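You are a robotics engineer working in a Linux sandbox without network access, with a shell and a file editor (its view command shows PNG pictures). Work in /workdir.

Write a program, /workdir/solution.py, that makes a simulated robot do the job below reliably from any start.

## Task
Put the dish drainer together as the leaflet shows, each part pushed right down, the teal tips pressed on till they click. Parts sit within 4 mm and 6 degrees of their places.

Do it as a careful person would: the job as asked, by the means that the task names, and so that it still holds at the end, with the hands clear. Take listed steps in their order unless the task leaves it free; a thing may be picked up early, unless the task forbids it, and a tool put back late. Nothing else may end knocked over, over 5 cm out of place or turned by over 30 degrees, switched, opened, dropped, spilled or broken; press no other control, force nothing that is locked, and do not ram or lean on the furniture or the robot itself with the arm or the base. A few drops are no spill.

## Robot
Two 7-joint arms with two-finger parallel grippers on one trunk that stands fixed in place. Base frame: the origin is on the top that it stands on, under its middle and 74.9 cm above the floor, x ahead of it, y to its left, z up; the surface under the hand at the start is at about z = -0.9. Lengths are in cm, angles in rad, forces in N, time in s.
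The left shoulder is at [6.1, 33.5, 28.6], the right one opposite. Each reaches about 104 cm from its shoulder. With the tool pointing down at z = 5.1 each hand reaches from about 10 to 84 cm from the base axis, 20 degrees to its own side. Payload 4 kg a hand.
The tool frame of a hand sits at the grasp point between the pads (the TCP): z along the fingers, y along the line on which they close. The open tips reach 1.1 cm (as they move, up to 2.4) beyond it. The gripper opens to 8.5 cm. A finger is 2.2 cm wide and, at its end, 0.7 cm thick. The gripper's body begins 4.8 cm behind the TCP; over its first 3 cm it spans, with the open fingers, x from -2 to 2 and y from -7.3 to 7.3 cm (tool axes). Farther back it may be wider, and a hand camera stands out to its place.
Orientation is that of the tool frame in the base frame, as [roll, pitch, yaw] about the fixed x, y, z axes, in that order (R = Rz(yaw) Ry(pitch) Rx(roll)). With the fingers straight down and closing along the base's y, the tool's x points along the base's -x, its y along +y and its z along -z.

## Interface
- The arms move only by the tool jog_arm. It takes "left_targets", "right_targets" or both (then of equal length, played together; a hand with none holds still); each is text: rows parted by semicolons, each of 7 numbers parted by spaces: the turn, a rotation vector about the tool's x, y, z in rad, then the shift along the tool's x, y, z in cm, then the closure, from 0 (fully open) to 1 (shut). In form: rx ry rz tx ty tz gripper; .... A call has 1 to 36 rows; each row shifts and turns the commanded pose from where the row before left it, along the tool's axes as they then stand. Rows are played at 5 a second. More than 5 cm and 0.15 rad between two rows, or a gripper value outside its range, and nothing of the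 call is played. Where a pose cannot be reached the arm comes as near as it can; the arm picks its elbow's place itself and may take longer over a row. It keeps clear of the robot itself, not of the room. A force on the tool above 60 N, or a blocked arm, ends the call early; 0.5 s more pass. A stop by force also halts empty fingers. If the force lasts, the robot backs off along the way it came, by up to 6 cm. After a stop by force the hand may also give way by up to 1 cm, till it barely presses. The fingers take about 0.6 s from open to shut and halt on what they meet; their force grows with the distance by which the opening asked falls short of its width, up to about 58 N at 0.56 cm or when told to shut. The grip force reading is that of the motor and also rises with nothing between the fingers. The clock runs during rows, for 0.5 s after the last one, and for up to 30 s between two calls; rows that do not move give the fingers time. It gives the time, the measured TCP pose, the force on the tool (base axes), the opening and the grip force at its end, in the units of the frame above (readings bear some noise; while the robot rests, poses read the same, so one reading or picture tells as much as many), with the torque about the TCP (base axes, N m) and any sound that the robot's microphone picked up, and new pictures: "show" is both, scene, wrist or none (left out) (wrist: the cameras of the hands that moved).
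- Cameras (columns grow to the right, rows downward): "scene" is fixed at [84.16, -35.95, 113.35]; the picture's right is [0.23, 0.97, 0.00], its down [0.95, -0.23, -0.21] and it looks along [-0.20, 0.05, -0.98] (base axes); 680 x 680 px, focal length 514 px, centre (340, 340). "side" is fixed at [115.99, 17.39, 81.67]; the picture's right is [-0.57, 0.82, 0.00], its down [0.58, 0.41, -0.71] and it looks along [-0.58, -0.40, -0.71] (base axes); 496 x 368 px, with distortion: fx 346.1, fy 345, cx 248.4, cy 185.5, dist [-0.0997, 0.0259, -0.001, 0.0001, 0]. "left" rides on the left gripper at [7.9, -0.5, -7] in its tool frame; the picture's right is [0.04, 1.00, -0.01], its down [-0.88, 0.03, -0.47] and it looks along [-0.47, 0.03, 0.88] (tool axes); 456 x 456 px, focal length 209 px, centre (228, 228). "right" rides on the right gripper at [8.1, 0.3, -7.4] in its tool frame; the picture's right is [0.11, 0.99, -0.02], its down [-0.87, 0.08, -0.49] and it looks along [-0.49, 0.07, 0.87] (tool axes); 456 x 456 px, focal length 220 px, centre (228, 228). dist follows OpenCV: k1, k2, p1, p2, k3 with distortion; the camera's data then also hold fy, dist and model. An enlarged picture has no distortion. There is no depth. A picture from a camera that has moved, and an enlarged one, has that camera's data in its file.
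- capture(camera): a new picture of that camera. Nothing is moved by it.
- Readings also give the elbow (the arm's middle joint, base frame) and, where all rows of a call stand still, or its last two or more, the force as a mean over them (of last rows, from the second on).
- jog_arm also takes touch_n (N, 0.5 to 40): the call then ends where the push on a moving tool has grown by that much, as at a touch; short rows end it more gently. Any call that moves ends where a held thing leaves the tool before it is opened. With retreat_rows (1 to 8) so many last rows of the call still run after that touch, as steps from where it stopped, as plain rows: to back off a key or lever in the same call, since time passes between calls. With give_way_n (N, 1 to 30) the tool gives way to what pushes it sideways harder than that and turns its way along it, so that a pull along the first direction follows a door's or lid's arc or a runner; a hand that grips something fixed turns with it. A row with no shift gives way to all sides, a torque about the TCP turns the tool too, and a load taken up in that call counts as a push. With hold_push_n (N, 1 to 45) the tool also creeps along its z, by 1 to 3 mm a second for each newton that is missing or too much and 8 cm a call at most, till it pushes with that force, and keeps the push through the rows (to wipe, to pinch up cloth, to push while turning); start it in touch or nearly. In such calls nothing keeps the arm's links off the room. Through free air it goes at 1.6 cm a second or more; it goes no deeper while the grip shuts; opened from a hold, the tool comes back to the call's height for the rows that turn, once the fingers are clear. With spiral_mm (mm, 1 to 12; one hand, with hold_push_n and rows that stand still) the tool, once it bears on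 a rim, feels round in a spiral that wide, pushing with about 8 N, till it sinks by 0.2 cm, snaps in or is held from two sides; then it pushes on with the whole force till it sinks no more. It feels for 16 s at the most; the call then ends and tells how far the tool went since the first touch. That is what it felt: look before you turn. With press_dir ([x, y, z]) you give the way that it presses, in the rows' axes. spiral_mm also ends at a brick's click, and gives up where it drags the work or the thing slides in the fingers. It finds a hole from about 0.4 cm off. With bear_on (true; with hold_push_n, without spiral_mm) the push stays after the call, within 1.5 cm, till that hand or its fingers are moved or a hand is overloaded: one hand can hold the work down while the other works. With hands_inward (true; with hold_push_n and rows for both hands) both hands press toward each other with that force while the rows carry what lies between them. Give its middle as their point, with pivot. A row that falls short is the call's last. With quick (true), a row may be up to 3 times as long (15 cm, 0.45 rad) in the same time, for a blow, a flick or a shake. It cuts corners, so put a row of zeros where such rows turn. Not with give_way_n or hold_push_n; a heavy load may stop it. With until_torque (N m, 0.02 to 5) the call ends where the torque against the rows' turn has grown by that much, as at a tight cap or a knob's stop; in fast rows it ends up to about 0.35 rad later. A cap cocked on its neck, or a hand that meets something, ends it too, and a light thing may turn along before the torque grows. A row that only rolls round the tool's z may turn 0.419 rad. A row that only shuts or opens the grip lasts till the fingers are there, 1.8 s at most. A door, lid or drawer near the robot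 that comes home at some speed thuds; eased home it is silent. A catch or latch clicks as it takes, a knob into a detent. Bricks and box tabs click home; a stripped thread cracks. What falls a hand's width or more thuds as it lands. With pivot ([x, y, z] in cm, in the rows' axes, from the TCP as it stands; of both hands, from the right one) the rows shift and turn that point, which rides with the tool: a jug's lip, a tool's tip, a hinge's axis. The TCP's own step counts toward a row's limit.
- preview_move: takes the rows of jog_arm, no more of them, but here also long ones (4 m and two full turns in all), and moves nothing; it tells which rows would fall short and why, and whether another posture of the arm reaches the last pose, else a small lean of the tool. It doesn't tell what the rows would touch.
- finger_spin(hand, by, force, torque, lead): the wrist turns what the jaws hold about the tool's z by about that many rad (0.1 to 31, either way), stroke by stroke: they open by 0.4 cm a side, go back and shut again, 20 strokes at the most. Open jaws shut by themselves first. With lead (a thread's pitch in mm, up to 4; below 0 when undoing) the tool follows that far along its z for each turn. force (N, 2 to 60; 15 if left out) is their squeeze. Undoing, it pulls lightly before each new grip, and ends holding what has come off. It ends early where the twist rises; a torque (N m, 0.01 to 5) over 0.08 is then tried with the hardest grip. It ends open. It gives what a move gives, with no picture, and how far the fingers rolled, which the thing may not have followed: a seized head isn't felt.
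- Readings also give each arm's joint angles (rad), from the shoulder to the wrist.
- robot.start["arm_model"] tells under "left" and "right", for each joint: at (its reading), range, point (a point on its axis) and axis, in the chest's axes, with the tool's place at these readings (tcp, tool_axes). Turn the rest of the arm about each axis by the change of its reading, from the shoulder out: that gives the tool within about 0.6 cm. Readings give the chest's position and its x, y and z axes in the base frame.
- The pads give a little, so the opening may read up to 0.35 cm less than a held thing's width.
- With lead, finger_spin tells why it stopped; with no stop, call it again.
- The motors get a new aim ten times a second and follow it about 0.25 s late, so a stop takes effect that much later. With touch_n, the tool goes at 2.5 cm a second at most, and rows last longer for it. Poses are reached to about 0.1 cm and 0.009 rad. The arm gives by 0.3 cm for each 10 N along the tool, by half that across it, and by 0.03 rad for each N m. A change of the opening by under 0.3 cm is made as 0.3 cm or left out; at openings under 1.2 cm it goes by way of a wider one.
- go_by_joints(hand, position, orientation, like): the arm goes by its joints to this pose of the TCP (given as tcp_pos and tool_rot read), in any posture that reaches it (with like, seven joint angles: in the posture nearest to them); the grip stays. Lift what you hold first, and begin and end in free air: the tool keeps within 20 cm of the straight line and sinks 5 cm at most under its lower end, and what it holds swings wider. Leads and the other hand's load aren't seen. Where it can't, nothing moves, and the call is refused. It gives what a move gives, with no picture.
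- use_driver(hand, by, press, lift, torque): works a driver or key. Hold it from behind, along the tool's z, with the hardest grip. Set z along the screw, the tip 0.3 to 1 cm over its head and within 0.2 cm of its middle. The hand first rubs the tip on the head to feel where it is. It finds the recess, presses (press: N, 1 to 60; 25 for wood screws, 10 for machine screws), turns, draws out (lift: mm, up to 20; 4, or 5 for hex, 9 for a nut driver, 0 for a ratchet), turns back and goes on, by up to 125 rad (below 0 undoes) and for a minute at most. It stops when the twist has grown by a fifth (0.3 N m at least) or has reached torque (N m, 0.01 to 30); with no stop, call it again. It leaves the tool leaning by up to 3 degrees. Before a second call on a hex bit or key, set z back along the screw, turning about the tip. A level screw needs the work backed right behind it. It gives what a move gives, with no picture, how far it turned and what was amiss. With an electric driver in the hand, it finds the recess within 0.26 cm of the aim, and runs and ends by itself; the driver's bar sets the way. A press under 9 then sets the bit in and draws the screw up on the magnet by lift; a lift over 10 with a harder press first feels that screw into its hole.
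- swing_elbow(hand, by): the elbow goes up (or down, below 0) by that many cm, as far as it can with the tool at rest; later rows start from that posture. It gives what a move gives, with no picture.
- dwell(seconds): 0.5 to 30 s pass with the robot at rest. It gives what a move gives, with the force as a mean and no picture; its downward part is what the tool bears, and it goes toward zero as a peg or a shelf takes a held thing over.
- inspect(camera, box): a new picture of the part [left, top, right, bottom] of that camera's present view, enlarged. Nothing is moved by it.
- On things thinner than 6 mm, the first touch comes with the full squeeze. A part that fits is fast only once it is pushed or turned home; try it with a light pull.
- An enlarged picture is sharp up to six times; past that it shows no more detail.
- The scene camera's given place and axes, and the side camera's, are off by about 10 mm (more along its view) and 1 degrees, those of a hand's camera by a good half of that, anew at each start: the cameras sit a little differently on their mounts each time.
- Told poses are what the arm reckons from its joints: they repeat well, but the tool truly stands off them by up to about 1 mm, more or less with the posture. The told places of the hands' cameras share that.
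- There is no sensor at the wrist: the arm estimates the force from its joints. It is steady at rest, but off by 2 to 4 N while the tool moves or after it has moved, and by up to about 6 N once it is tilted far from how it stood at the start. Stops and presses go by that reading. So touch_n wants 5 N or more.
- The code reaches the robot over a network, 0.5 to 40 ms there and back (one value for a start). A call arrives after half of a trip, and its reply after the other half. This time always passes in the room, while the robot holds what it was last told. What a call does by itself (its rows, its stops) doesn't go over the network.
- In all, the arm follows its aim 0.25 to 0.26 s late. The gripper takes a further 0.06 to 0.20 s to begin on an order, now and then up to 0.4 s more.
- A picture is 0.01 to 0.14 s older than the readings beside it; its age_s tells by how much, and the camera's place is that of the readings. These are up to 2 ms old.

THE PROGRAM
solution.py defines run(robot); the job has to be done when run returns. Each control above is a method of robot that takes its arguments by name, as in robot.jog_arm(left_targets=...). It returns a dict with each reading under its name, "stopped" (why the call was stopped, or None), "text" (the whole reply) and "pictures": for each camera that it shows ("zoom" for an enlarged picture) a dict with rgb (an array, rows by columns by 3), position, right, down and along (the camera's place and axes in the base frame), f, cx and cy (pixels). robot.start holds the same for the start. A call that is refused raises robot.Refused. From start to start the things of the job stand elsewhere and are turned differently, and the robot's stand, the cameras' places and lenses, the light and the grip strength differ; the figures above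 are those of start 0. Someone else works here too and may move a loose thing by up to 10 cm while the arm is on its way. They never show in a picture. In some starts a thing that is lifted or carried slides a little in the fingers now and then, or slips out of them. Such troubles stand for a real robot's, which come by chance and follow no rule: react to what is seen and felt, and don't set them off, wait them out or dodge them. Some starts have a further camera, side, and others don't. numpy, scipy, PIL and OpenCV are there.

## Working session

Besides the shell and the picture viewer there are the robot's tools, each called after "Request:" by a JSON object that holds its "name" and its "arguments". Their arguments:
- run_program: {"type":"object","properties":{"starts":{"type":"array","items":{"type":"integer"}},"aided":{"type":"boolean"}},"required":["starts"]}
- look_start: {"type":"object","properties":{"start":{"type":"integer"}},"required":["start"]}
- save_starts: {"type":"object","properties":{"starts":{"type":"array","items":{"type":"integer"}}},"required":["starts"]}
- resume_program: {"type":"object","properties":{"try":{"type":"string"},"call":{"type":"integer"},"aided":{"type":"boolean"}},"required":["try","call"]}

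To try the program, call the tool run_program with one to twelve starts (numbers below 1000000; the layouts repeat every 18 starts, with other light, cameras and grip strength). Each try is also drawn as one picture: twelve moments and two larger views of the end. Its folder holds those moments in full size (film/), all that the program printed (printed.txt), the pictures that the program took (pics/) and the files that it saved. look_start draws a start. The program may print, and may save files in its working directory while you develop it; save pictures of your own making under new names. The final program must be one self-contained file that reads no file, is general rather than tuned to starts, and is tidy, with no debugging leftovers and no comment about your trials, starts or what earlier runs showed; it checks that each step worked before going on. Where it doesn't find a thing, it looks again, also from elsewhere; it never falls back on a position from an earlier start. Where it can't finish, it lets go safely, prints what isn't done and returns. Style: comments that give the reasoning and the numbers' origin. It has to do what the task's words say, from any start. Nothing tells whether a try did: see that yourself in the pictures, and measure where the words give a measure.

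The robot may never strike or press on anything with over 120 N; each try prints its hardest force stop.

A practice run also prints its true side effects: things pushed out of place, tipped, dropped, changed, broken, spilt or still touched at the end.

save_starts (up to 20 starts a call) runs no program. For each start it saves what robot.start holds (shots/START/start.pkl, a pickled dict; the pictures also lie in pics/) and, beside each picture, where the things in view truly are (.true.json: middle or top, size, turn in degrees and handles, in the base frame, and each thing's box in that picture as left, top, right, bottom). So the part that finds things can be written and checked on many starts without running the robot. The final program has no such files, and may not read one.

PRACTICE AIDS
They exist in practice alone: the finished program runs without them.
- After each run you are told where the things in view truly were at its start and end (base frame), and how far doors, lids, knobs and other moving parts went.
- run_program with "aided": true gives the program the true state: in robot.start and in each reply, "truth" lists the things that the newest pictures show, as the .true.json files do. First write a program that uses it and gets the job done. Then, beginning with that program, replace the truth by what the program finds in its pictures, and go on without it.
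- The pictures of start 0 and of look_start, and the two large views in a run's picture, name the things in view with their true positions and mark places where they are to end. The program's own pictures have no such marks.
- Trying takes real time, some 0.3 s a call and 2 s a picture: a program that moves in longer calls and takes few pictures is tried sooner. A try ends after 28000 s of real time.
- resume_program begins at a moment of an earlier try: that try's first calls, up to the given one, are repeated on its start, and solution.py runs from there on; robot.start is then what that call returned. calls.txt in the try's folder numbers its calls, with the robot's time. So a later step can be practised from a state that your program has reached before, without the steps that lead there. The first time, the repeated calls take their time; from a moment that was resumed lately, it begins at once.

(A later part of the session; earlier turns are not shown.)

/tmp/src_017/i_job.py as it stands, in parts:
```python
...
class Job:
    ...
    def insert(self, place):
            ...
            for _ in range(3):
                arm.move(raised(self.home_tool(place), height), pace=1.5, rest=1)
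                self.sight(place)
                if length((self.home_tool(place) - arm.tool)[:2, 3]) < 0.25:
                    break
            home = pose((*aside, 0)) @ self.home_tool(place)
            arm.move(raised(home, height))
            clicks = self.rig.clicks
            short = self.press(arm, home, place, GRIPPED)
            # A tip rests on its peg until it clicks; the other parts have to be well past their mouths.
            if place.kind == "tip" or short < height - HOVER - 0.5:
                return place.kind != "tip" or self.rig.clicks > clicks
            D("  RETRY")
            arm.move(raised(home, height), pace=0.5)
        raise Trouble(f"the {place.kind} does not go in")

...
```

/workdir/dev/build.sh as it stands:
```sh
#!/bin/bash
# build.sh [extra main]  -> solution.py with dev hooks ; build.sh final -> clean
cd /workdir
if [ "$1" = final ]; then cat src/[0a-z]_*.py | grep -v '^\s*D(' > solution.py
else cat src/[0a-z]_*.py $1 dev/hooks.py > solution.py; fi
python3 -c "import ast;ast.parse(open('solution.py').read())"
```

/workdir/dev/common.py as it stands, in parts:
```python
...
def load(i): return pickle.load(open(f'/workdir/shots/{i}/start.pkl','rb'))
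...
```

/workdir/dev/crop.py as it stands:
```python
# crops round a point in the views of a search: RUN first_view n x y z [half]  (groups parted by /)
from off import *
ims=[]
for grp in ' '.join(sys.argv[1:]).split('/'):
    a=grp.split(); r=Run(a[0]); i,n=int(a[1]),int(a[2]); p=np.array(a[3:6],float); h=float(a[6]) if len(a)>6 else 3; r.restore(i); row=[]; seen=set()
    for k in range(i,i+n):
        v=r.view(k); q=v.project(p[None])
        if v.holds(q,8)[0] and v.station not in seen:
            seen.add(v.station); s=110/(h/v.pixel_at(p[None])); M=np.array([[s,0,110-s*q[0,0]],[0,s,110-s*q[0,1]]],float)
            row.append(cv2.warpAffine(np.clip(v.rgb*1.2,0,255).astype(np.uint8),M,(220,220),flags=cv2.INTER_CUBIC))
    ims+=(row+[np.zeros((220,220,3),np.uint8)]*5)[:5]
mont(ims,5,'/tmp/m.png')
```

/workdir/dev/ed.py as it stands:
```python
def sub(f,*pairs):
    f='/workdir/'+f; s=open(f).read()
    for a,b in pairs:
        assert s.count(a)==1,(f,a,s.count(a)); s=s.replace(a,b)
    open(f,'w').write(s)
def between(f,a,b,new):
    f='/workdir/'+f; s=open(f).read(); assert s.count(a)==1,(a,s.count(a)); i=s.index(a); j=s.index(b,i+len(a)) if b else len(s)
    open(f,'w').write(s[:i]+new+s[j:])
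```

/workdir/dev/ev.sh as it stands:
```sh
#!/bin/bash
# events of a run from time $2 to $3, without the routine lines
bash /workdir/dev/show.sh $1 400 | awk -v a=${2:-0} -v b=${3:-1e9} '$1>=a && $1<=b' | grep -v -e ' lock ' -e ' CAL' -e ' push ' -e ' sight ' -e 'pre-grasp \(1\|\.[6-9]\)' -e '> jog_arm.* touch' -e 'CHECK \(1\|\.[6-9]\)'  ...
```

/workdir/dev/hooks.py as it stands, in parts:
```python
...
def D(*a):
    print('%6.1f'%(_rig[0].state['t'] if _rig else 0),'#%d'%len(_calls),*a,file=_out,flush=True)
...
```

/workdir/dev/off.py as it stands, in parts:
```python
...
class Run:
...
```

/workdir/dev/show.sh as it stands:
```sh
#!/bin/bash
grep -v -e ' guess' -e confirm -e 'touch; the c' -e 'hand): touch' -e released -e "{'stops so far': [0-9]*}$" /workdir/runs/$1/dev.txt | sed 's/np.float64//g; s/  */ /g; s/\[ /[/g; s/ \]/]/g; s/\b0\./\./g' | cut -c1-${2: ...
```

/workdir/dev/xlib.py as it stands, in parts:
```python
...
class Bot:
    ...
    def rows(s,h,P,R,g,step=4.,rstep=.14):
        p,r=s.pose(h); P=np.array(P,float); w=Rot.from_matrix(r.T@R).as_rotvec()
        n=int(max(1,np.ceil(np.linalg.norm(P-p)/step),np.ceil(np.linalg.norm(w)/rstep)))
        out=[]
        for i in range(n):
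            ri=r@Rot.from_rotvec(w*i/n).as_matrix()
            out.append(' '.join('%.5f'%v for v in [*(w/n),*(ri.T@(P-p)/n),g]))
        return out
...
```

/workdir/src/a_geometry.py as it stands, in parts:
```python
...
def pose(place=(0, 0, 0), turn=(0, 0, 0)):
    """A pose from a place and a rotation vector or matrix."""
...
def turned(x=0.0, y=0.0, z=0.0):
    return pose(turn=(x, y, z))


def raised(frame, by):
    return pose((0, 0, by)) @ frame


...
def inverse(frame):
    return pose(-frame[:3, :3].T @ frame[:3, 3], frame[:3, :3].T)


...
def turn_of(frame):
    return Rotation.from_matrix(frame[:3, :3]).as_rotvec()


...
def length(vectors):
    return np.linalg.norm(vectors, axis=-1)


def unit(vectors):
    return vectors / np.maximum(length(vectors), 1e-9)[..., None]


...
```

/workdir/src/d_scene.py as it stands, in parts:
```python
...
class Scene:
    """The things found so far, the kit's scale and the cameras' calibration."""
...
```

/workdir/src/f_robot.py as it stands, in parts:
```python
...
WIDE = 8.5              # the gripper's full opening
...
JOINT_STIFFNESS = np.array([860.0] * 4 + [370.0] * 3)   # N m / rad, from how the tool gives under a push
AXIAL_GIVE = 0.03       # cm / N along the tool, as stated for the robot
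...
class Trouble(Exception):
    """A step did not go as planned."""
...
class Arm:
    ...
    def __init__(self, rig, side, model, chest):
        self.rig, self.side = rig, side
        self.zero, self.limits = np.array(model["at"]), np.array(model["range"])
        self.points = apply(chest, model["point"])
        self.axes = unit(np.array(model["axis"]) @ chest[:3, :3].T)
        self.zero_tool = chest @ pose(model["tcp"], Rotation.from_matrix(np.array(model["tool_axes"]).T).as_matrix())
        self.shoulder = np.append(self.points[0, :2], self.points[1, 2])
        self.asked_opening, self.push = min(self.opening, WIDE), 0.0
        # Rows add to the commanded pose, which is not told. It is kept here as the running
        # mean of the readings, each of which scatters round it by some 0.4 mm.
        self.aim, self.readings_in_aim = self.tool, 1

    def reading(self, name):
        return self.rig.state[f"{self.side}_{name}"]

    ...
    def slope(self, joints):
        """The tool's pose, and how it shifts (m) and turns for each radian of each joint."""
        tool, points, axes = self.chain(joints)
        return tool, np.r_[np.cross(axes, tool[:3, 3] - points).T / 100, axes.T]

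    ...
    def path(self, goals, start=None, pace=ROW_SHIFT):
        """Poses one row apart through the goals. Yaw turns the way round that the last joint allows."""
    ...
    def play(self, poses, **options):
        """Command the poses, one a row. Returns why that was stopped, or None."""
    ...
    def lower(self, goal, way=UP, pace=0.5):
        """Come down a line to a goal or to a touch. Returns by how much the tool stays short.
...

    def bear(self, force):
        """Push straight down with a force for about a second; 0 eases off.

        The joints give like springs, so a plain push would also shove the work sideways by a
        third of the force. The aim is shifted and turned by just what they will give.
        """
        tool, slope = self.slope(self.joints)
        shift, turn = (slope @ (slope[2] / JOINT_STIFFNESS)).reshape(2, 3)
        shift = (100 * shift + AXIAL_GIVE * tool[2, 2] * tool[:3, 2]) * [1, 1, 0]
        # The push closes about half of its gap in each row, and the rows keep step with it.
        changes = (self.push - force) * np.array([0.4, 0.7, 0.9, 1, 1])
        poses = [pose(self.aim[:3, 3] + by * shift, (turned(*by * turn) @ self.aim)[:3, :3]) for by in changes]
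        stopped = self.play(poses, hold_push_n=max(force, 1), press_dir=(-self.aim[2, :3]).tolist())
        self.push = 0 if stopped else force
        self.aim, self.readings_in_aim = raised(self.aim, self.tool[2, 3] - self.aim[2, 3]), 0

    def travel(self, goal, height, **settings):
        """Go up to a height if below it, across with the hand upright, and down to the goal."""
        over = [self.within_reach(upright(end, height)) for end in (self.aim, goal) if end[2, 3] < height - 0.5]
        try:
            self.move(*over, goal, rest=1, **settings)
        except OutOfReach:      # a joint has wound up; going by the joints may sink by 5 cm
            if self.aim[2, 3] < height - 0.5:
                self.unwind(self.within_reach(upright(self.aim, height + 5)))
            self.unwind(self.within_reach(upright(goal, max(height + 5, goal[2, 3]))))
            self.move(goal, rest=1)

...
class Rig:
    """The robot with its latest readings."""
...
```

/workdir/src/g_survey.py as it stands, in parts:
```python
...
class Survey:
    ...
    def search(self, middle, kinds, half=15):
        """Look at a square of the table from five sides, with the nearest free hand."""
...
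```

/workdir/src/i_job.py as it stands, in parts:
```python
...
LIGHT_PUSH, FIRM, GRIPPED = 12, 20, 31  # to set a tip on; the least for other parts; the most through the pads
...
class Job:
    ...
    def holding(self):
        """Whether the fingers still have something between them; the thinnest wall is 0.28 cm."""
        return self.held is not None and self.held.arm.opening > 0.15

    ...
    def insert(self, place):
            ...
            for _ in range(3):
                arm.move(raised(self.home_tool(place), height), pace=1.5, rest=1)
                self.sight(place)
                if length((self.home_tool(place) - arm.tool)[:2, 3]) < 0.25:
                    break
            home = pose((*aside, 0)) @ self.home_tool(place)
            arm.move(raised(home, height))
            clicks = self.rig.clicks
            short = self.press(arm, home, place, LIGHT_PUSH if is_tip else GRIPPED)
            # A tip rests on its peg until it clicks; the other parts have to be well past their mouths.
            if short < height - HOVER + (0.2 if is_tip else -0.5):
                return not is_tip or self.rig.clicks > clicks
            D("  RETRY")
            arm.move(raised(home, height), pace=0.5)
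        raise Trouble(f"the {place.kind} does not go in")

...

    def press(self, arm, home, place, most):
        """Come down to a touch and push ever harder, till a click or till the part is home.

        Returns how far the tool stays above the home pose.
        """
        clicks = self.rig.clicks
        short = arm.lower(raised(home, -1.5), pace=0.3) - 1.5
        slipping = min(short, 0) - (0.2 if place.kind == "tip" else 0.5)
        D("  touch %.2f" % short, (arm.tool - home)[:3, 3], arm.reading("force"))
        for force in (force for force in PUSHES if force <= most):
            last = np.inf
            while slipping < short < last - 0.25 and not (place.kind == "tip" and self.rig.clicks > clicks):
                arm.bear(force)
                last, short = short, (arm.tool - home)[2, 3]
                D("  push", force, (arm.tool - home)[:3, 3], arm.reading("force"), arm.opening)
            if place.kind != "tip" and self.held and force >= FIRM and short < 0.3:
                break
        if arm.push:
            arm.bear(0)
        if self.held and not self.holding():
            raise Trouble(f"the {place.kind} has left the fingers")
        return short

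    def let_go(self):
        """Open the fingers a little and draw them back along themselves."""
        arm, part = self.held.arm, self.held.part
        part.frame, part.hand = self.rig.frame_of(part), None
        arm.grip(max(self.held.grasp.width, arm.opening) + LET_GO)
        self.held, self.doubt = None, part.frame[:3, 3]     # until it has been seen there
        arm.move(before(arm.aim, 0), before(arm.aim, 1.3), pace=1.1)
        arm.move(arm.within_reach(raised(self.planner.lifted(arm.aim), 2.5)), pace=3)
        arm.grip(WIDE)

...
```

View /tmp/m.png

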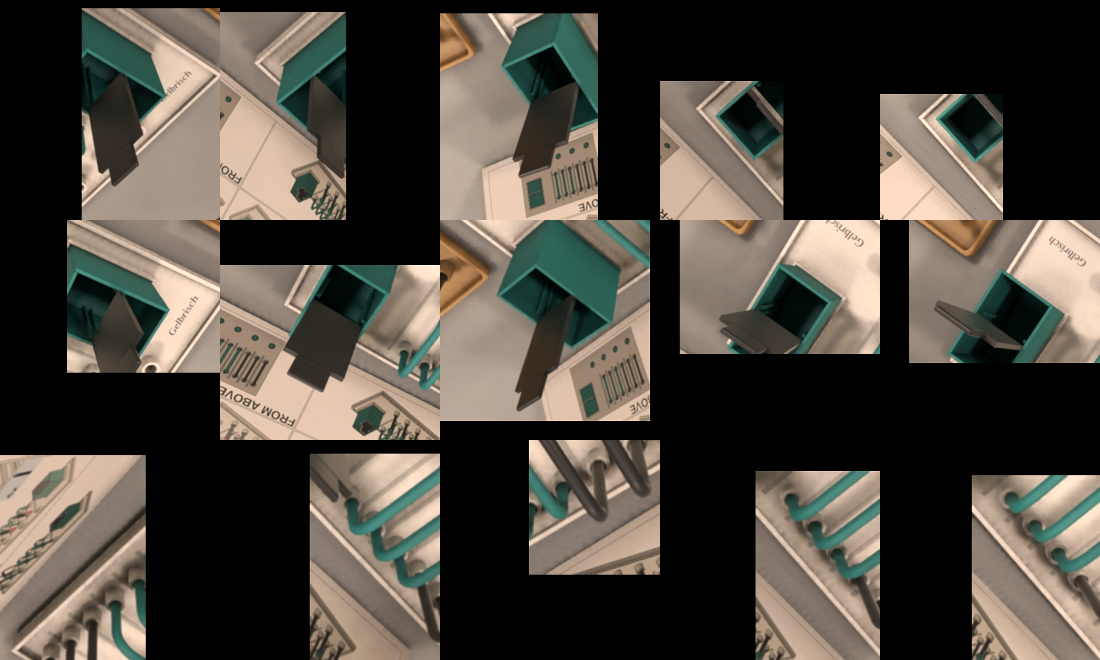

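```bash
cd /workdir && for d in runs/01[0-8]_* runs/023_*; do grep -q 'practice drop' $d/dev.txt && continue; awk -v d=$(basename $d) '/=== PLAN/{k=$5" "$6" "$7} /DROPPED/{print d,k,$0}' $d/dev.txt; done | sed -E 's/ +/ /g' | cut -c1-100; W=150 bash dev/ev.sh 023_start40 860 1400 | grep -v -e TAMP -e lookout -e touch -e swung -e snap -e gripped | head -24
```

```text
012_start4 4 tall hoop 318.3 #278 DROPPED at [ 69.84 -44.14 24.82] 0.0
016_start30 10 peg left 621.0 #511 DROPPED at [57.57 -6.72 20.41]
016_start30 11 peg right 1173.8 #946 DROPPED at [ 37.1 -38.51 23.29]
018_start25 6 holder left 395.7 #335 DROPPED at [55.29 11.45 10.35]
018_start28 6 holder left 412.2 #342 DROPPED at [46.33 7.48 13.51]
018_start28 9 peg left 589.8 #486 DROPPED at [57. 0.76 21.69]
018_start28 14 tip left 937.8 #750 DROPPED at [63.32 17.25 15.66]
023_start38 9 peg left 566.6 #444 DROPPED at [49.66 20.48 19.35]
023_start40 13 tip right 884.4 #689 DROPPED at [57.47 21.25 15.86]
023_start43 7 divider left 476.3 #371 DROPPED at [39.57 -8.45 21.94]
 860.8 #677 === PLAN 13 tip right cost 2.0 at [57.8 21.7 .01] lean .31 .31 open 3.4 [. . 2.14]
 884.4 #689 TROUBLE the right arm stopped in row 5 (right hand): the held thing left the tool; the commanded pose is now the measured one
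 884.4 #689 DROPPED at [57.4 21.2 15.8]
 906.1 #716 SEARCH [57.9, 21.7] 309 20
 906.1 #716 FOUND tip .82 212 [53.6 16.9 1.53] up [. .75 -.65]
 906.1 #716 === PLAN 13 tip left cost 2.3 at [63.4 25.0 -.00] lean .31 .31 open 3.4 [. . 2.14]
1006.8 #771 === PLAN 14 tip left cost 1.8 at [70.2 24.8 -.00] lean .16 .16 open 3.4 [. . 2.14]
1092.3 #827 RELAY 0
1101.8 #830 SPOT left [38.6 37.9 -.49] .08
1101.8 #830 RELAY 1
1115.1 #834 SPOT right [40.6 -48.0 -.49] .04
1115.1 #834 REMOVAL tip
1115.1 #834 TROUBLE no tip was found that can be taken
1150.7 #860 SEARCH [53.6, 16.9] 371 20
1150.7 #860 RELAY 0
1159.4 #862 SPOT left [38.5 37.9 -.60] .08
1159.4 #862 RELAY 1
1171.4 #865 SPOT right [40.5 -46.0 -.60] .04
1171.4 #865 REMOVAL tip
1171.4 #865 TROUBLE no tip was found that can be taken
1207.2 #891 SEARCH [53.7, 16.9] 393 20
1207.2 #891 RELAY 0
1215.9 #893 SPOT left [38.5 37.9 -.66] .08
1215.9 #893 RELAY 1
```

```bash
cd /workdir/dev && grep -e SEARCH -e FOUND ../runs/023_start42/dev.txt | tail -16 | head -6 | cut -c1-120; python3 crop.py 023_start40 371 20 54 16.3 1 5 / 023_start42 266 20 33.6 -2.3 2 6
```

```text
 768.2 #619 SEARCH [33.659, -5.886] 266 20
 768.2 #619   FOUND tip 0.9 200 [33.182 -1.464  2.082] up [-0.  1. -0.]
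 862.0 #680 SEARCH [33.937, -6.104] 298 20
 862.0 #680   FOUND tip 0.92 150 [ 31.834 -21.438   0.739] up [0. 1. 0.]
1126.9 #841 SEARCH [22.136, -50.265] 361 20
1273.0 #930 SEARCH [33.205, -1.459] 403 20
```

View /tmp/m.png

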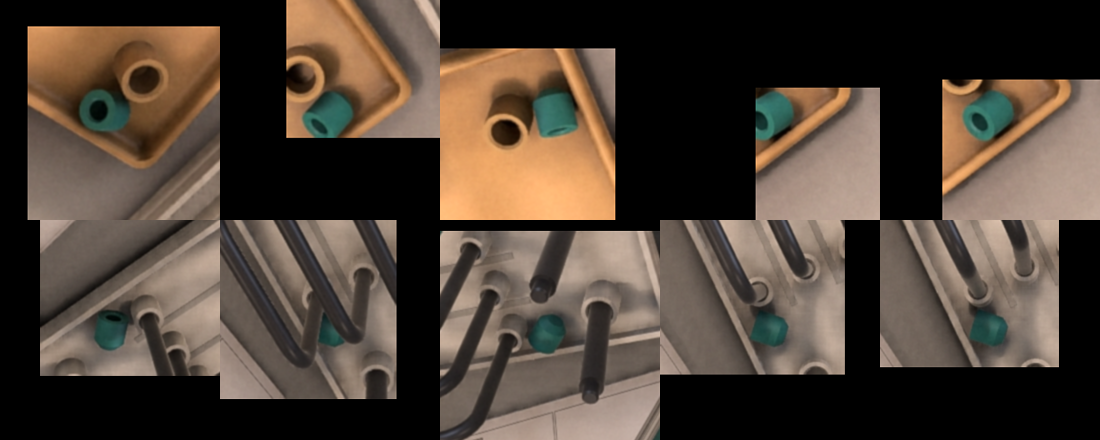

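```bash
cd /workdir/dev && cat common.py | head -30; sed -n 1,14p t4.py | cut -c1-220; cat > lat.py <<'EOF'
# lateral wander in presses, along the way the joints give
from off import *
import re,types
st=pickle.load(open('/workdir/shots/0/start.pkl','rb'))
rig=Rig(types.SimpleNamespace(start=st),Scene()); rows=collections.defaultdict(list)
for d in sorted(sum((glob.glob('/workdir/runs/'+a) for a in sys.argv[1:]),[])):
    calls=pickle.load(open(d+'/log.pkl','rb'))[1]; on=None
    for l in open(d+'/dev.txt'):
        w=l.split()
        if '=== PLAN' in l or '=== TAMP' in l: on=(w[5],'left' if ' left' in l else 'right','T' if 'TAMP' in l else 'G')
        m=re.search(r'#(\d+) +touch \S+ \[([^\]]*)\]',l)
        if on and m:
            c=int(m[1])-1; s=on[1]; k=c
            while 'touch_n' in calls[k-1][1]: k-=1
            p0=np.array(calls[k-1][2][s+'_tcp_pos']); tool,J=rig.arms[s].slope(np.array(calls[c][2][s+'_joint angles'])); g=100*(J@(J[2]/JOINT_STIFFNESS))[:3]; u=unit(g[:2]); first=1
            for n,a,r,_ in calls[k:c+14]:
                if 'touch_n' not in a and 'hold_push_n' not in a: break
                dp=np.array(r[s+'_tcp_pos'])-p0; key=a.get('hold_push_n',-2 if first else -1); first=0
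                rows[('tip'+on[2] if on[0]=='tip' else 'peg' if on[0]=='peg' else 'other',key)].append((dp[:2]@u,np.cross(u,dp[:2]),length(g[:2])*10,g[2]*10,np.array(r[s+'_force'][:2])@u))
for k in sorted(rows):
    a=np.array(rows[k]); print(k,len(a),'along %.2f+-%.2f across %.2f+-%.2f'%(a[:,0].mean(),a[:,0].std(),a[:,1].mean(),a[:,1].std()),'give/10N lat %.3f z %.3f'%(a[:,2].mean(),a[:,3].mean()),'F %.1f'%a[:,4].mean())
EOF
python3 lat.py '023*' '018*' 2>&1 | grep -v -i -e deprec -e 'rows\[' | cut -c1-150
```

```text
import json,pickle,numpy as np,glob,os,cv2
def starts(): return sorted(int(x) for x in os.listdir('/workdir/shots'))
def load(i): return pickle.load(open(f'/workdir/shots/{i}/start.pkl','rb'))
def truth(i):
    th={}
    for f in glob.glob(f'/workdir/shots/{i}/pics/*.true.json'):
        for t in json.load(open(f))['things']:
            th[(t['name'],tuple(t['centre']))]=t
    return list(th.values())
def loadpic(f):
    f=f.replace('.png','')
    p=json.load(open(f+'.json'))
    for k in ('position','right','down','along','dist'):
        if k in p: p[k]=np.array(p[k],float)
    p['rgb']=cv2.imread(f+'.png')[:,:,::-1].copy()
    return p
def mont(ims,cols,out,rgb=True):
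    h=max(i.shape[0] for i in ims); w=max(i.shape[1] for i in ims)
    L=[]
    for i in ims:
        if i.ndim==2: i=np.dstack([i]*3)
        c=np.zeros((h,w,3),np.uint8); c[:i.shape[0],:i.shape[1]]=i; L.append(c)
    while len(L)%cols: L.append(np.zeros_like(L[0]))
    m=np.vstack([np.hstack(L[i:i+cols]) for i in range(0,len(L),cols)])
    cv2.imwrite(out,m[:,:,::-1] if rgb else m)
from off import *
class Fake:
    Refused=Exception
    def __init__(s,i): s.start=load(i)
for i in [int(a) for a in sys.argv[1:]] or [26 if i==8 else i for i in range(18)]:
    T=sorted(truth(i),key=lambda t:t['name']!='drainer base'); sc=Scene(); rig=Rig(Fake(i),sc); sc.things=true_things(T); sc.scale=T[0]['size'][0]/30
    P=Planner(rig); t=time.time(); out=[]
    for pl in leaflet():
        parts=[p for p in sc.all(pl.kind) if not p.place]
        if not parts: continue
        p=P.plan(parts,pl.frame(sc))
        if p is None: out.append('NONE'); part=parts[0]
        else:
            part=p.part; tl=np.degrees(np.arccos(-p.pick[2,2]))
('other', -2) 165 along 0.02+-0.05 across 0.02+-0.05 give/10N lat 0.230 z 0.326 F -0.1
('other', -1) 174 along 0.02+-0.05 across 0.02+-0.05 give/10N lat 0.229 z 0.324 F -0.0
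('other', 1) 159 along -0.03+-0.05 across -0.01+-0.07 give/10N lat 0.232 z 0.326 F -0.1
('other', 12) 214 along -0.02+-0.07 across 0.00+-0.05 give/10N lat 0.221 z 0.326 F 0.6
('other', 20) 194 along -0.04+-0.07 across -0.01+-0.06 give/10N lat 0.227 z 0.325 F 0.9
('other', 26) 46 along -0.08+-0.08 across -0.05+-0.09 give/10N lat 0.195 z 0.343 F -0.0
('other', 31) 27 along -0.05+-0.10 across -0.07+-0.14 give/10N lat 0.194 z 0.295 F 0.8
('other', 37) 6 along -0.07+-0.11 across 0.03+-0.10 give/10N lat 0.209 z 0.275 F 1.0
('other', 44) 6 along -0.07+-0.13 across 0.03+-0.09 give/10N lat 0.209 z 0.275 F 0.7
('peg', -2) 75 along 0.04+-0.06 across 0.00+-0.05 give/10N lat 0.291 z 0.560 F 0.2
('peg', -1) 96 along 0.05+-0.05 across 0.00+-0.04 give/10N lat 0.293 z 0.569 F -0.2
('peg', 1) 75 along -0.02+-0.06 across 0.00+-0.04 give/10N lat 0.291 z 0.560 F -0.6
('peg', 12) 90 along -0.01+-0.06 across -0.00+-0.04 give/10N lat 0.290 z 0.555 F 1.1
('peg', 20) 112 along -0.03+-0.07 across -0.00+-0.04 give/10N lat 0.288 z 0.565 F 1.2
('peg', 26) 38 along -0.06+-0.10 across 0.01+-0.05 give/10N lat 0.312 z 0.627 F 0.9
('peg', 31) 14 along -0.05+-0.11 across 0.02+-0.03 give/10N lat 0.291 z 0.544 F 1.0
('tipG', -2) 74 along 0.08+-0.05 across -0.00+-0.05 give/10N lat 0.259 z 0.531 F 0.0
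('tipG', -1) 82 along 0.09+-0.06 across 0.00+-0.05 give/10N lat 0.257 z 0.523 F -0.2
('tipG', 1) 66 along -0.02+-0.05 across 0.01+-0.05 give/10N lat 0.259 z 0.534 F -0.4
('tipG', 12) 67 along -0.06+-0.06 across -0.00+-0.06 give/10N lat 0.259 z 0.534 F 0.7
('tipG', 20) 40 along -0.12+-0.05 across -0.01+-0.05 give/10N lat 0.261 z 0.545 F 0.4
('tipG', 26) 31 along -0.16+-0.09 across 0.01+-0.08 give/10N lat 0.260 z 0.534 F 0.3
('tipG', 31) 13 along -0.17+-0.15 across 0.02+-0.09 give/10N lat 0.260 z 0.524 F 0.2
('tipT', -2) 38 along 0.07+-0.05 across -0.00+-0.04 give/10N lat 0.233 z 0.424 F 0.2
('tipT', -1) 39 along 0.09+-0.06 across -0.00+-0.04 give/10N lat 0.232 z 0.419 F 0.3
('tipT', 1) 38 along -0.02+-0.05 across -0.02+-0.05 give/10N lat 0.233 z 0.424 F -0.1
('tipT', 12) 38 along -0.04+-0.06 across -0.01+-0.04 give/10N lat 0.233 z 0.424 F 0.6
('tipT', 20) 39 along -0.09+-0.07 across -0.01+-0.04 give/10N lat 0.233 z 0.423 F 0.7
('tipT', 26) 36 along -0.10+-0.08 across -0.01+-0.04 give/10N lat 0.232 z 0.419 F 0.5
('tipT', 31) 16 along -0.13+-0.14 across -0.02+-0.04 give/10N lat 0.228 z 0.416 F 0.6
('tipT', 37) 7 along -0.12+-0.04 across 0.01+-0.04 give/10N lat 0.238 z 0.433 F 0.4
('tipT', 44) 3 along -0.13+-0.03 across 0.02+-0.06 give/10N lat 0.238 z 0.476 F 0.5
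```

```bash
cd /workdir/dev && cat resume.py; ls ../shots | tr '\n' ' '; for s in 36 40 42 46; do grep -m1 -B2 'PLAN 12' ../runs/023_start$s/dev.txt | cut -c1-60; done; for s in 19 35; do grep -m1 'PLAN 12' ../runs/018_start$s/dev.txt | cut -c1-60; done
```

```text
# resume.py RUN:CALL ... [extra.py] -> builds solution.py that can go on from any of these moments
from off import *
import zlib,base64,subprocess
S=[]; extra=''
for a in sys.argv[1:]:
    if a.endswith('.py'): extra+=open(a).read(); continue
    name,c=a.split(':'); r=Run(name); c=int(c); st=load(r.start)
    st['pictures']={k:dict(p,rgb=np.zeros_like(p['rgb'])) for k,p in st['pictures'].items() if k in('left','right')}
    m=next(m for m in r.meta if m['call']>c)
    S.append(dict(key=r.calls[c-1][2].get('left_tcp_pos') or next(x[2]['left_tcp_pos'] for x in r.calls[c-1::-1] if 'left_tcp_pos' in x[2]),start=st,mounts=m['mounts'],scale=m['scale'],things=m['things'],
        last=next(x[2] for x in r.calls[c-1::-1] if 'left_tcp_pos' in x[2])))
open('/tmp/main.py','w').write('''
import zlib,base64,pickle
_S=pickle.loads(zlib.decompress(base64.b64decode(%r)))
class _Proxy:
    def __init__(s,r,start): s.r,s.start=r,start
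    def __getattr__(s,n): return getattr(s.r,n)
def run(robot):
    now=robot.dwell(seconds=0.5)
    s=min(_S,key=lambda s:length(np.array(s['key'])-now['left_tcp_pos']))
    job=Job(_Proxy(robot,s['start'])); rig,sc=job.rig,job.scene; rig.state.update(now)
    for arm in rig.arms.values(): arm.aim=arm.tool; arm.asked_opening=min(arm.opening,WIDE)
    sc.mounts.update(s['mounts']); sc.scale=s['scale']; sc.things=[Thing(k,f) for k,f,h,p in s['things']]
    for pl in sc.places:
        if pl.on and not pl.on.part: continue
        for t,m in zip(sc.things,s['things']):
            if m[3] and t.kind==pl.kind and length((t.frame-pl.frame(sc))[:3,3])<1: t.place,pl.part=pl,t
    job.survey.begin=lambda: None
    try: job.assemble()
    except Trouble as trouble: print(f"Giving up, as {trouble}.")
    finally: job.finish()
'''%base64.b64encode(zlib.compress(pickle.dumps(S)))+extra)
subprocess.run(['bash','/workdir/dev/build.sh','/tmp/main.py'])
0 1 10 11 12 123457 13 14 15 16 17 18 19 2 20 21 22 23 24 25 26 27 271828 28 29 3 30 31 314159 32 33 34 35 36 4 42 5 6 654321 7 777777 9 1083.4 #773   push 20 [ 0.057 -0.025  0.007] [-0.4, -0.1, 19
1090.0 #782   CHECK 0.99 0 [ 0.009 -0.032 -0.036] tilt 0.006
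1090.0 #782 === PLAN 12 tip right cost 1.0 at [71.277 -0.878
 691.4 #534   push 26 [0.004 0.006 0.063] [-1.2, 1.9, 26.7] 
 698.0 #543   CHECK 0.97 0 [-0.029 -0.022 -0.048] tilt 0.012
 698.0 #543 === PLAN 12 tip right cost 1.6 at [53.2   20.671
 663.5 #527   push 20 [-0.043 -0.026 -0.049] [-0.2, 0.8, 19.
 671.5 #536   CHECK 0.98 0 [-0.013 -0.011 -0.082] tilt 0.005
 671.5 #536 === PLAN 12 tip left cost 0.4 at [55.477 18.271 
 666.4 #537   push 20 [0.041 0.005 0.037] [-1.2, -0.8, 20.3]
 673.0 #546   CHECK 0.98 0 [-0.001  0.002 -0.037] tilt 0.001
 673.0 #546 === PLAN 12 tip left cost 1.4 at [62.944 24.714 
 684.4 #578 === PLAN 12 tip right cost 1.4 at [49.597 21.749
 635.8 #546 === PLAN 12 tip right cost 2.0 at [56.036 24.56 
```

Request:
{"name": "save_starts", "arguments": {"starts": [36,39,40,42,43,46]}}

```text
shots/36: start.pkl, pics/000_scene.true.json, pics/000_right.true.json, pics/000_left.true.json, pics/000_side.true.json
shots/39: start.pkl, pics/000_scene.true.json, pics/000_right.true.json, pics/000_left.true.json, pics/000_side.true.json
shots/40: start.pkl, pics/000_scene.true.json, pics/000_right.true.json, pics/000_left.true.json, pics/000_side.true.json
shots/42: start.pkl, pics/000_scene.true.json, pics/000_right.true.json, pics/000_left.true.json, pics/000_side.true.json
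shots/43: start.pkl, pics/000_scene.true.json, pics/000_right.true.json, pics/000_left.true.json, pics/000_side.true.json
shots/46: start.pkl, pics/000_scene.true.json, pics/000_right.true.json, pics/000_left.true.json, pics/000_side.true.json
```

```bash
cd /workdir && rm -rf /tmp/src_023 && cp -r src /tmp/src_023 && cd dev && python3 - <<'EOF'
from ed import *
between("src/f_robot.py", "    def bear(self, force):", "    def travel(self", '''    def give(self):
        """How the tool shifts and turns for each newton that holds it up: the joints are like springs."""
        tool, slope = self.slope(self.joints)
        shift, turn = (slope @ (slope[2] / JOINT_STIFFNESS)).reshape(2, 3)
        return 100 * shift + AXIAL_GIVE * tool[2, 2] * tool[:3, 2], turn

    @property
    def push(self):
        """The downward force, told by how far the tool is held up from its aim."""
        return (self.tool - self.aim)[2, 3] / self.give()[0][2]

    def bear(self, line, force, sink=0.0):
        """Push straight down with a force, on work that is expected to sink by so much under it.

        The arm gives sideways too, by some 8 mm at 30 N, which would cock a part. So the aim is
        set off by just that, and the tool stays on the vertical through the pose given as line.
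        """
        shift, turn = self.give()
        place = np.append(line[:2, 3], self.tool[2, 3] - sink)
        if stopped := self.play(self.path([pose(place - force * shift, (turned(*-force * turn) @ line)[:3, :3])], pace=0.6)):
            raise Trouble(f"the {self.side} arm {stopped}")

''')
sub("src/f_robot.py", ("        self.asked_opening, self.push = min(self.opening, WIDE), 0.0\n", "        self.asked_opening = min(self.opening, WIDE)\n"))
between("src/i_job.py", "    def press(self, arm, home, place, most):", "    def let_go(self", '''    def press(self, arm, home, place, most):
        """Come down onto the work and push ever harder: till it is home, till the pads slip, or up to a force.

        Returns how far the tool stays above the home pose.
        """
        clicks, is_tip = self.rig.clicks, place.kind == "tip"
        # A stop by touch jolts the hand by 3 mm, so a tip is met in the small steps of the push.
        start = place.depth * self.scene.scale + 0.25 if is_tip else -1.5
        short = arm.lower(raised(home, start), pace=0.3) + start
        slipping = 0.05 if is_tip else min(short, 0) - 0.5
        D("  touch %.2f" % short, (arm.tool - home)[:3, 3], arm.reading("force"))
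        for _ in range(40):
            arm.bear(home, max(arm.push, 0) + (2 if is_tip else 5), 0.05)
            short = (arm.tool - home)[2, 3]
            D("  push %.0f" % arm.push, (arm.tool - home)[:3, 3], arm.reading("force"), arm.opening, turn_of(arm.tool @ inverse(home)))
            done = self.rig.clicks > clicks if is_tip else self.held and arm.push > FIRM and short < 0.3
            if done or arm.push > most or short < slipping - 0.5 * (not self.held):
                break
        for _ in range(4):      # the work may spring back, and must not do so when it is let go
            if arm.push > 0.7:
                arm.bear(home, 0)
                D("  ease %.1f" % arm.push, (arm.tool - home)[:3, 3], arm.reading("force"))
        if self.held and not self.holding():
            raise Trouble(f"the {place.kind} has left the fingers")
        return short

''')
sub("src/i_job.py", ("self.press(arm, home, place, LIGHT_PUSH if is_tip else GRIPPED)", "self.press(arm, home, place, GRIPPED)"))
EOF
python3 resume.py 023_start40:543 023_start42:536 023_start46:546 018_start35:546 018_start19:578
```

```text
(no output)
```

Request:
{"name": "resume_program", "arguments": {"try": "023_start40", "call": 543}}

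```text
start 40: the program ran to its end; ended at 1507 s after 624 calls; force stops 1, the hardest at 60 N; side effects: none; picture: runs/025_start40/film.png
truly, at the start (base frame, cm): drainer base middle [60.7, -4.0, 1.1], turned 100.0 degrees; tall black hoop middle [69.9, -44.1, 5.5], turned -58.0 degrees; tall black hoop middle [75.5, -35.0, 5.5], turned -74.0 degrees; tall black hoop middle [63.1, -33.1, 5.5], turned 139.0 degrees; low teal hoop middle [78.8, -39.3, 3.6], turned 137.0 degrees; low teal hoop middle [65.3, -38.1, 3.6], turned -11.0 degrees; low teal hoop middle [71.9, -26.6, 3.6], turned 159.0 degrees; black peg middle [69.5, 20.2, 4.9], turned -50.0 degrees; black peg middle [65.1, 21.0, 4.9], turned -43.0 degrees; black peg middle [58.9, 19.0, 4.9], turned 123.0 degrees; black peg middle [54.2, 16.8, 4.9], turned -31.0 degrees; cutlery holder middle [54.1, 29.0, 4.4], turned 16.0 degrees; black divider middle [67.6, 33.3, 5.5], turned 105.0 degrees; teal tip middle [70.3, 24.9, 0.9], turned -41.0 degrees; teal tip middle [63.5, 25.0, 0.9], turned -139.0 degrees; teal tip middle [58.0, 21.8, 0.9], turned -155.0 degrees
truly, at the end (base frame, cm): drainer base middle [60.7, -4.0, 1.1], turned 100.0 degrees; tall black hoop middle [59.4, -14.8, 6.4], turned -80.0 degrees; tall black hoop middle [59.9, -17.6, 6.4], turned -80.0 degrees; tall black hoop middle [58.9, -11.9, 6.4], turned 100.0 degrees; low teal hoop middle [58.4, -9.0, 4.6], turned 100.0 degrees; low teal hoop middle [57.9, -6.2, 4.6], turned -80.0 degrees; low teal hoop middle [57.4, -3.3, 4.6], turned 100.0 degrees; black peg middle [66.5, 1.8, 5.8], turned -55.0 degrees; black peg middle [48.7, 42.6, 0.2], turned -75.0 degrees; black peg middle [68.6, -9.4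, 5.8], turned 102.0 degrees; black peg middle [69.6, -15.1, 5.8], turned -66.0 degrees; cutlery holder middle [55.7, 5.7, 5.3], turned 100.0 degrees; black divider middle [55.7, 5.7, 6.9], turned 100.0 degrees; teal tip middle [38.4, 36.0, 0.4], turned -67.0 degrees; teal tip middle [53.5, 43.6, 0.3], turned -78.0 degrees; teal tip middle [68.6, -9.4, 10.7], turned 110.0 degrees
Trying anew, as the left arm stopped in row 1 (left hand): the force on the tool passed its limit at 60 N (the readings are from after the stop); the commanded pose is now the measured one.
Trying anew, as the left arm stopped in row 1 (left hand): the arm was blocked; the commanded pose is now the measured one.
Trying anew, as the peg is not seen where it was.
Trying anew, as the peg is not seen where it was.
Trying anew, as the peg is not seen where it was.
Trying anew, as the peg is not seen where it was.
Trying anew, as the peg is not seen where it was.
Trying anew, as the peg is not seen where it was.
Trying anew, as the peg is not seen where it was.
Trying anew, as the peg is not seen where it was.
Trying anew, as the peg is not seen where it was.
Trying anew, as the peg is not seen where it was.
Giving up, as a tip could not be fitted.
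Not fitted: 2 x tip
```

```bash
cd /workdir && cat > dev/strokes.py <<'EOF'
# strokes on tips: model force/read force:height(0.1mm)(lateral)
import sys,glob,re,math,os
for d in sorted(sum((glob.glob('/workdir/runs/'+a) for a in sys.argv[1:]),[])):
    cur=None;out=[]
    for l in open(d+'/dev.txt'):
        w=l.split()
        if '=== PLAN' in l or '=== TAMP' in l:
            cur=None
            if re.search(os.environ.get('K','tip'),l): m=re.search(r'lean \S+ (\S+)',l); cur=[d.split('start')[1],w[4],('T' if 'TAMP' in l else '')+('l' if ' left' in l else 'r')+(m[1][1:] if m else '')]; out.append(cur); pushed=0
        elif cur is not None:
            m=re.search(r' (push|ease|touch) (\S+) \[([^\]]*)\] \[([^\]]*)\]',l)
            if m:
                v=[float(x) for x in m[3].split()]; f=eval(m[4]); pushed=1
                if m[1]=='touch': v0=v
                cur.append(('e' if m[1]=='ease' else '')+('%.0f/'%float(m[2]) if m[1]!='touch' and os.environ.get('F') else '')+'%.0f:%d'%(f[2] if os.environ.get('F') else float(m[2]),v[2]*100)+('(%d,%d)'%(v[0]*100,v[1]*100) if os.environ.get('L') else ''))
            if "'snap'" in l or 'click' in l: cur.append('*')
            if 'TROUBLE' in l and pushed: cur.append('!')
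            m=re.search(r'CHECK (\S+) \d+ \[([^\]]*)\] tilt (\S+) ',l)
            if m and pushed:
                v=[float(x) for x in m[2].split()]; pushed=0
                cur.append('<%d %d %d%s>'%(v[2]*100,math.hypot(*v[:2])*100,float(m[3])*100,' C'+m[1] if float(m[1])<.85 else ''))
    for c in out:
        if len(c)>3: print(' '.join(c).replace('* ','*'))
EOF
F=1 L=1 python3 dev/strokes.py 025_start40
```

```text
40 12 r.16 3:108(-10,0) 0/0:89(-9,-1) 2/2:80(-10,0) 4/5:77(-8,1) 6/8:68(-6,0) 8/11:66(-5,0) 10/13:63(-7,0) 13/16:61(-10,-1) 14/17:50(-7,-5) 16/20:49(-9,-4) 19/22:46(-10,-5) 21/25:45(-9,-5) 23/27:41(-7,-6) *21/22:0(-16,0) e0/1:2(-11,0) <-8 6 0>
40 13 r.31 1:109(-8,-1) 0/4:86(-9,1) 2/5:78(-7,2) 3/5:67(-7,3) 5/6:65(-6,3) 7/8:61(-7,0) 9/11:54(-2,-1) 11/14:46(-6,-1) 13/16:44(-6,-1) 15/18:41(-6,-5) *13/14:0(-11,-8) e0/3:2(-5,1) <-6 12 1>
40 14 l.16 1:114(5,1) 1/1:94(-4,13) 2/3:79(0,6) 4/4:75(0,5) 6/6:69(0,3) 8/9:65(2,2) 10/12:63(4,5) 12/14:61(3,5) 15/16:59(4,3) 16/17:46(3,1) 18/20:44(4,0) 21/22:42(5,1) 23/24:40(5,1) *! 12:179(8,-4) 9/15:178(6,0) 12/16:181(4,0) 14/19:180(8,1) 16/21:180(4,1) 19/25:180(6,0) 21/28:178(11,4) 24/31:178(11,4) 26/34:178(9,3) 29/36:178(9,3) 31/40:178(8,1) e0/6:181(9,2) 15:174(12,-4) 8/18:174(8,-2) 11/21:173(2,-2) 13/23:173(3,1) 16/26:173(6,2) 18/28:172(3,1) 21/30:173(7,3) 23/34:173(5,-1) 26/35:173(8,-1) !
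```

```bash
cd /workdir/dev && python3 - <<'EOF' | cut -c1-900
from off import *
r=Run('025_start40')
for i,(n,a,rep,_) in enumerate(r.calls):
    if rep.get('stopped') and ('limit' in rep['stopped'] or 'blocked' in rep['stopped']):
        for k in (i-1,i): print(k,r.calls[k][1],{x:y for x,y in r.calls[k][2].items() if (x.startswith('left') and 'joint' not in x and 'elbow' not in x) or x in('t','heard') or 'hard' in x})
        print(rep['text'][:330].replace('\n',' | '))
EOF
grep -h -A3 -m1 'limit' ../runs/025_start40/dev.txt | cut -c1-200; grep -l 'passed its limit' ../runs/*/dev.txt
```

```text
124 {'left_targets': '0.00192 -0.00248 0.00038 -0.09543 -0.03979 0.24329 1.00000'} {'t': 850.6, 'left_tcp_pos': [67.16, -3.84, 13.26], 'left_tool_rot': [3.14, -0.22, 0.181], 'left_force': [0.5, 0.9, 24.3], 'left_torque': [-0.32, -0.15, 0.12], 'left_gripper_width': 1.75, 'left_finger_force': 80.5}
125 {'left_targets': '0.00199 -0.00240 0.00041 -0.09412 -0.03969 0.24396 1.00000'} {'t': 851.5, 'left_tcp_pos': [67.15, -3.87, 12.85], 'left_tool_rot': [3.142, -0.22, 0.181], 'left_force': [-1.5, 1.7, 0.3], 'left_torque': [-0.21, -0.22, 0.0], 'left_gripper_width': 1.75, 'left_finger_force': 80.9, 'heard': 'snap'}
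t: 851.5 | left_tcp_pos: [67.15, -3.87, 12.85] | left_tool_rot: [3.142, -0.22, 0.181] | left_force: [-1.5, 1.7, 0.3] | left_torque: [-0.21, -0.22, 0.0] | left_gripper_width: 1.75 | left_finger_force: 80.9 | left_joint angles: [0.572, 1.03, -0.106, 0.78, 0.269, 1.192, -0.885] | left_elbow: [36.59, 13.89, 50.29] | right_tcp_pos: [44.77, -17.22, 31.
162 {'left_targets': '0.00205 -0.00257 0.00034 -0.08266 -0.04048 0.24659 1.00000'} {'t': 879.1, 'left_tcp_pos': [66.91, -3.9, 14.69], 'left_tool_rot': [3.138, -0.171, 0.181], 'left_force': [0.7, 1.8, 35.4], 'left_torque': [-0.18, -0.39, -0.02], 'left_gripper_width': 1.75, 'left_finger_force': 80.7}
163 {'left_targets': '0.00205 -0.00252 0.00040 -0.07957 -0.03465 0.24743 1.00000'} {'t': 880.3, 'left_tcp_pos': [66.86, -3.94, 14.71], 'left_tool_rot': [3.138, -0.173, 0.181], 'left_force': [-0.9, 1.2, 4.4], 'left_torque': [-0.1, 0.01, -0.02], 'left_gripper_width': 1.75, 'left_finger_force': 80.9}
t: 880.3 | left_tcp_pos: [66.86, -3.94, 14.71] | left_tool_rot: [3.138, -0.173, 0.181] | left_force: [-0.9, 1.2, 4.4] | left_torque: [-0.1, 0.01, -0.02] | left_gripper_width: 1.75 | left_finger_force: 80.9 | left_joint angles: [0.564, 1.038, -0.106, 0.689, 0.22, 1.297, -0.841] | left_elbow: [36.89, 14.09, 50.0] | right_tcp_pos: [44.77, -17.22, 31
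 851.5 #126    > jog_arm {} stopped in row 1 (left hand): the force on the tool passed its limit at 60 N (the readings {'heard': 'snap'}
 851.5 #126 TROUBLE the left arm stopped in row 1 (left hand): the force on the tool passed its limit at 60 N (the readings are from after the stop); the commanded pose is now the measured one
 855.4 #133   sight 2 1.75 peg 0.75/169 base 0.83/559 tip 1.00/29 [ 0.05  0.02 -0.14] [-0.001 -0.003 -0.   ]
 857.8 #136   sight 2 1.75 peg 0.87/164 base 0.81/404 tip 1.00/31 [ 0.01 -0.02  0.04] [-0.001 -0.006  0.   ]
../runs/025_start40/dev.txt
```

```bash
cd /workdir/dev && python3 - <<'EOF' | cut -c1-700
from off import *
r=Run('025_start40')
print([l for l in r.calls[125][2]['text'].split('\n') if not l.startswith(('left_','right_','chest'))])
r=Run('023_start41'); n=0
for i,(name,a,rep,_) in enumerate(r.calls):
    if rep.get('heard')=='snap' and n<1:
        n+=1; print({x:y for x,y in a.items() if 'targets' not in x},rep['t']-r.calls[i-1][2]['t'],[l for l in rep['text'].split('\n') if not l.startswith(('left_','right_','chest'))])
EOF
```

```text
['t: 851.5', "left joints allow a turn about the tool's z of: [4.189, -2.443]", 'heard: snap', 'stops so far: 1, the hardest at 60 N', 'stopped in row 1 (left hand): the force on the tool passed its limit at 60 N (the readings are from after the stop); the commanded pose is now the measured one']
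{'hold_push_n': 26, 'press_dir': [0.0009171624658771249, -0.014870546593813006, 0.9998890066687464]} 1.5 ['t: 740.8', "right joints allow a turn about the tool's z of: [2.443, -5.236]", 'heard: snap']
```

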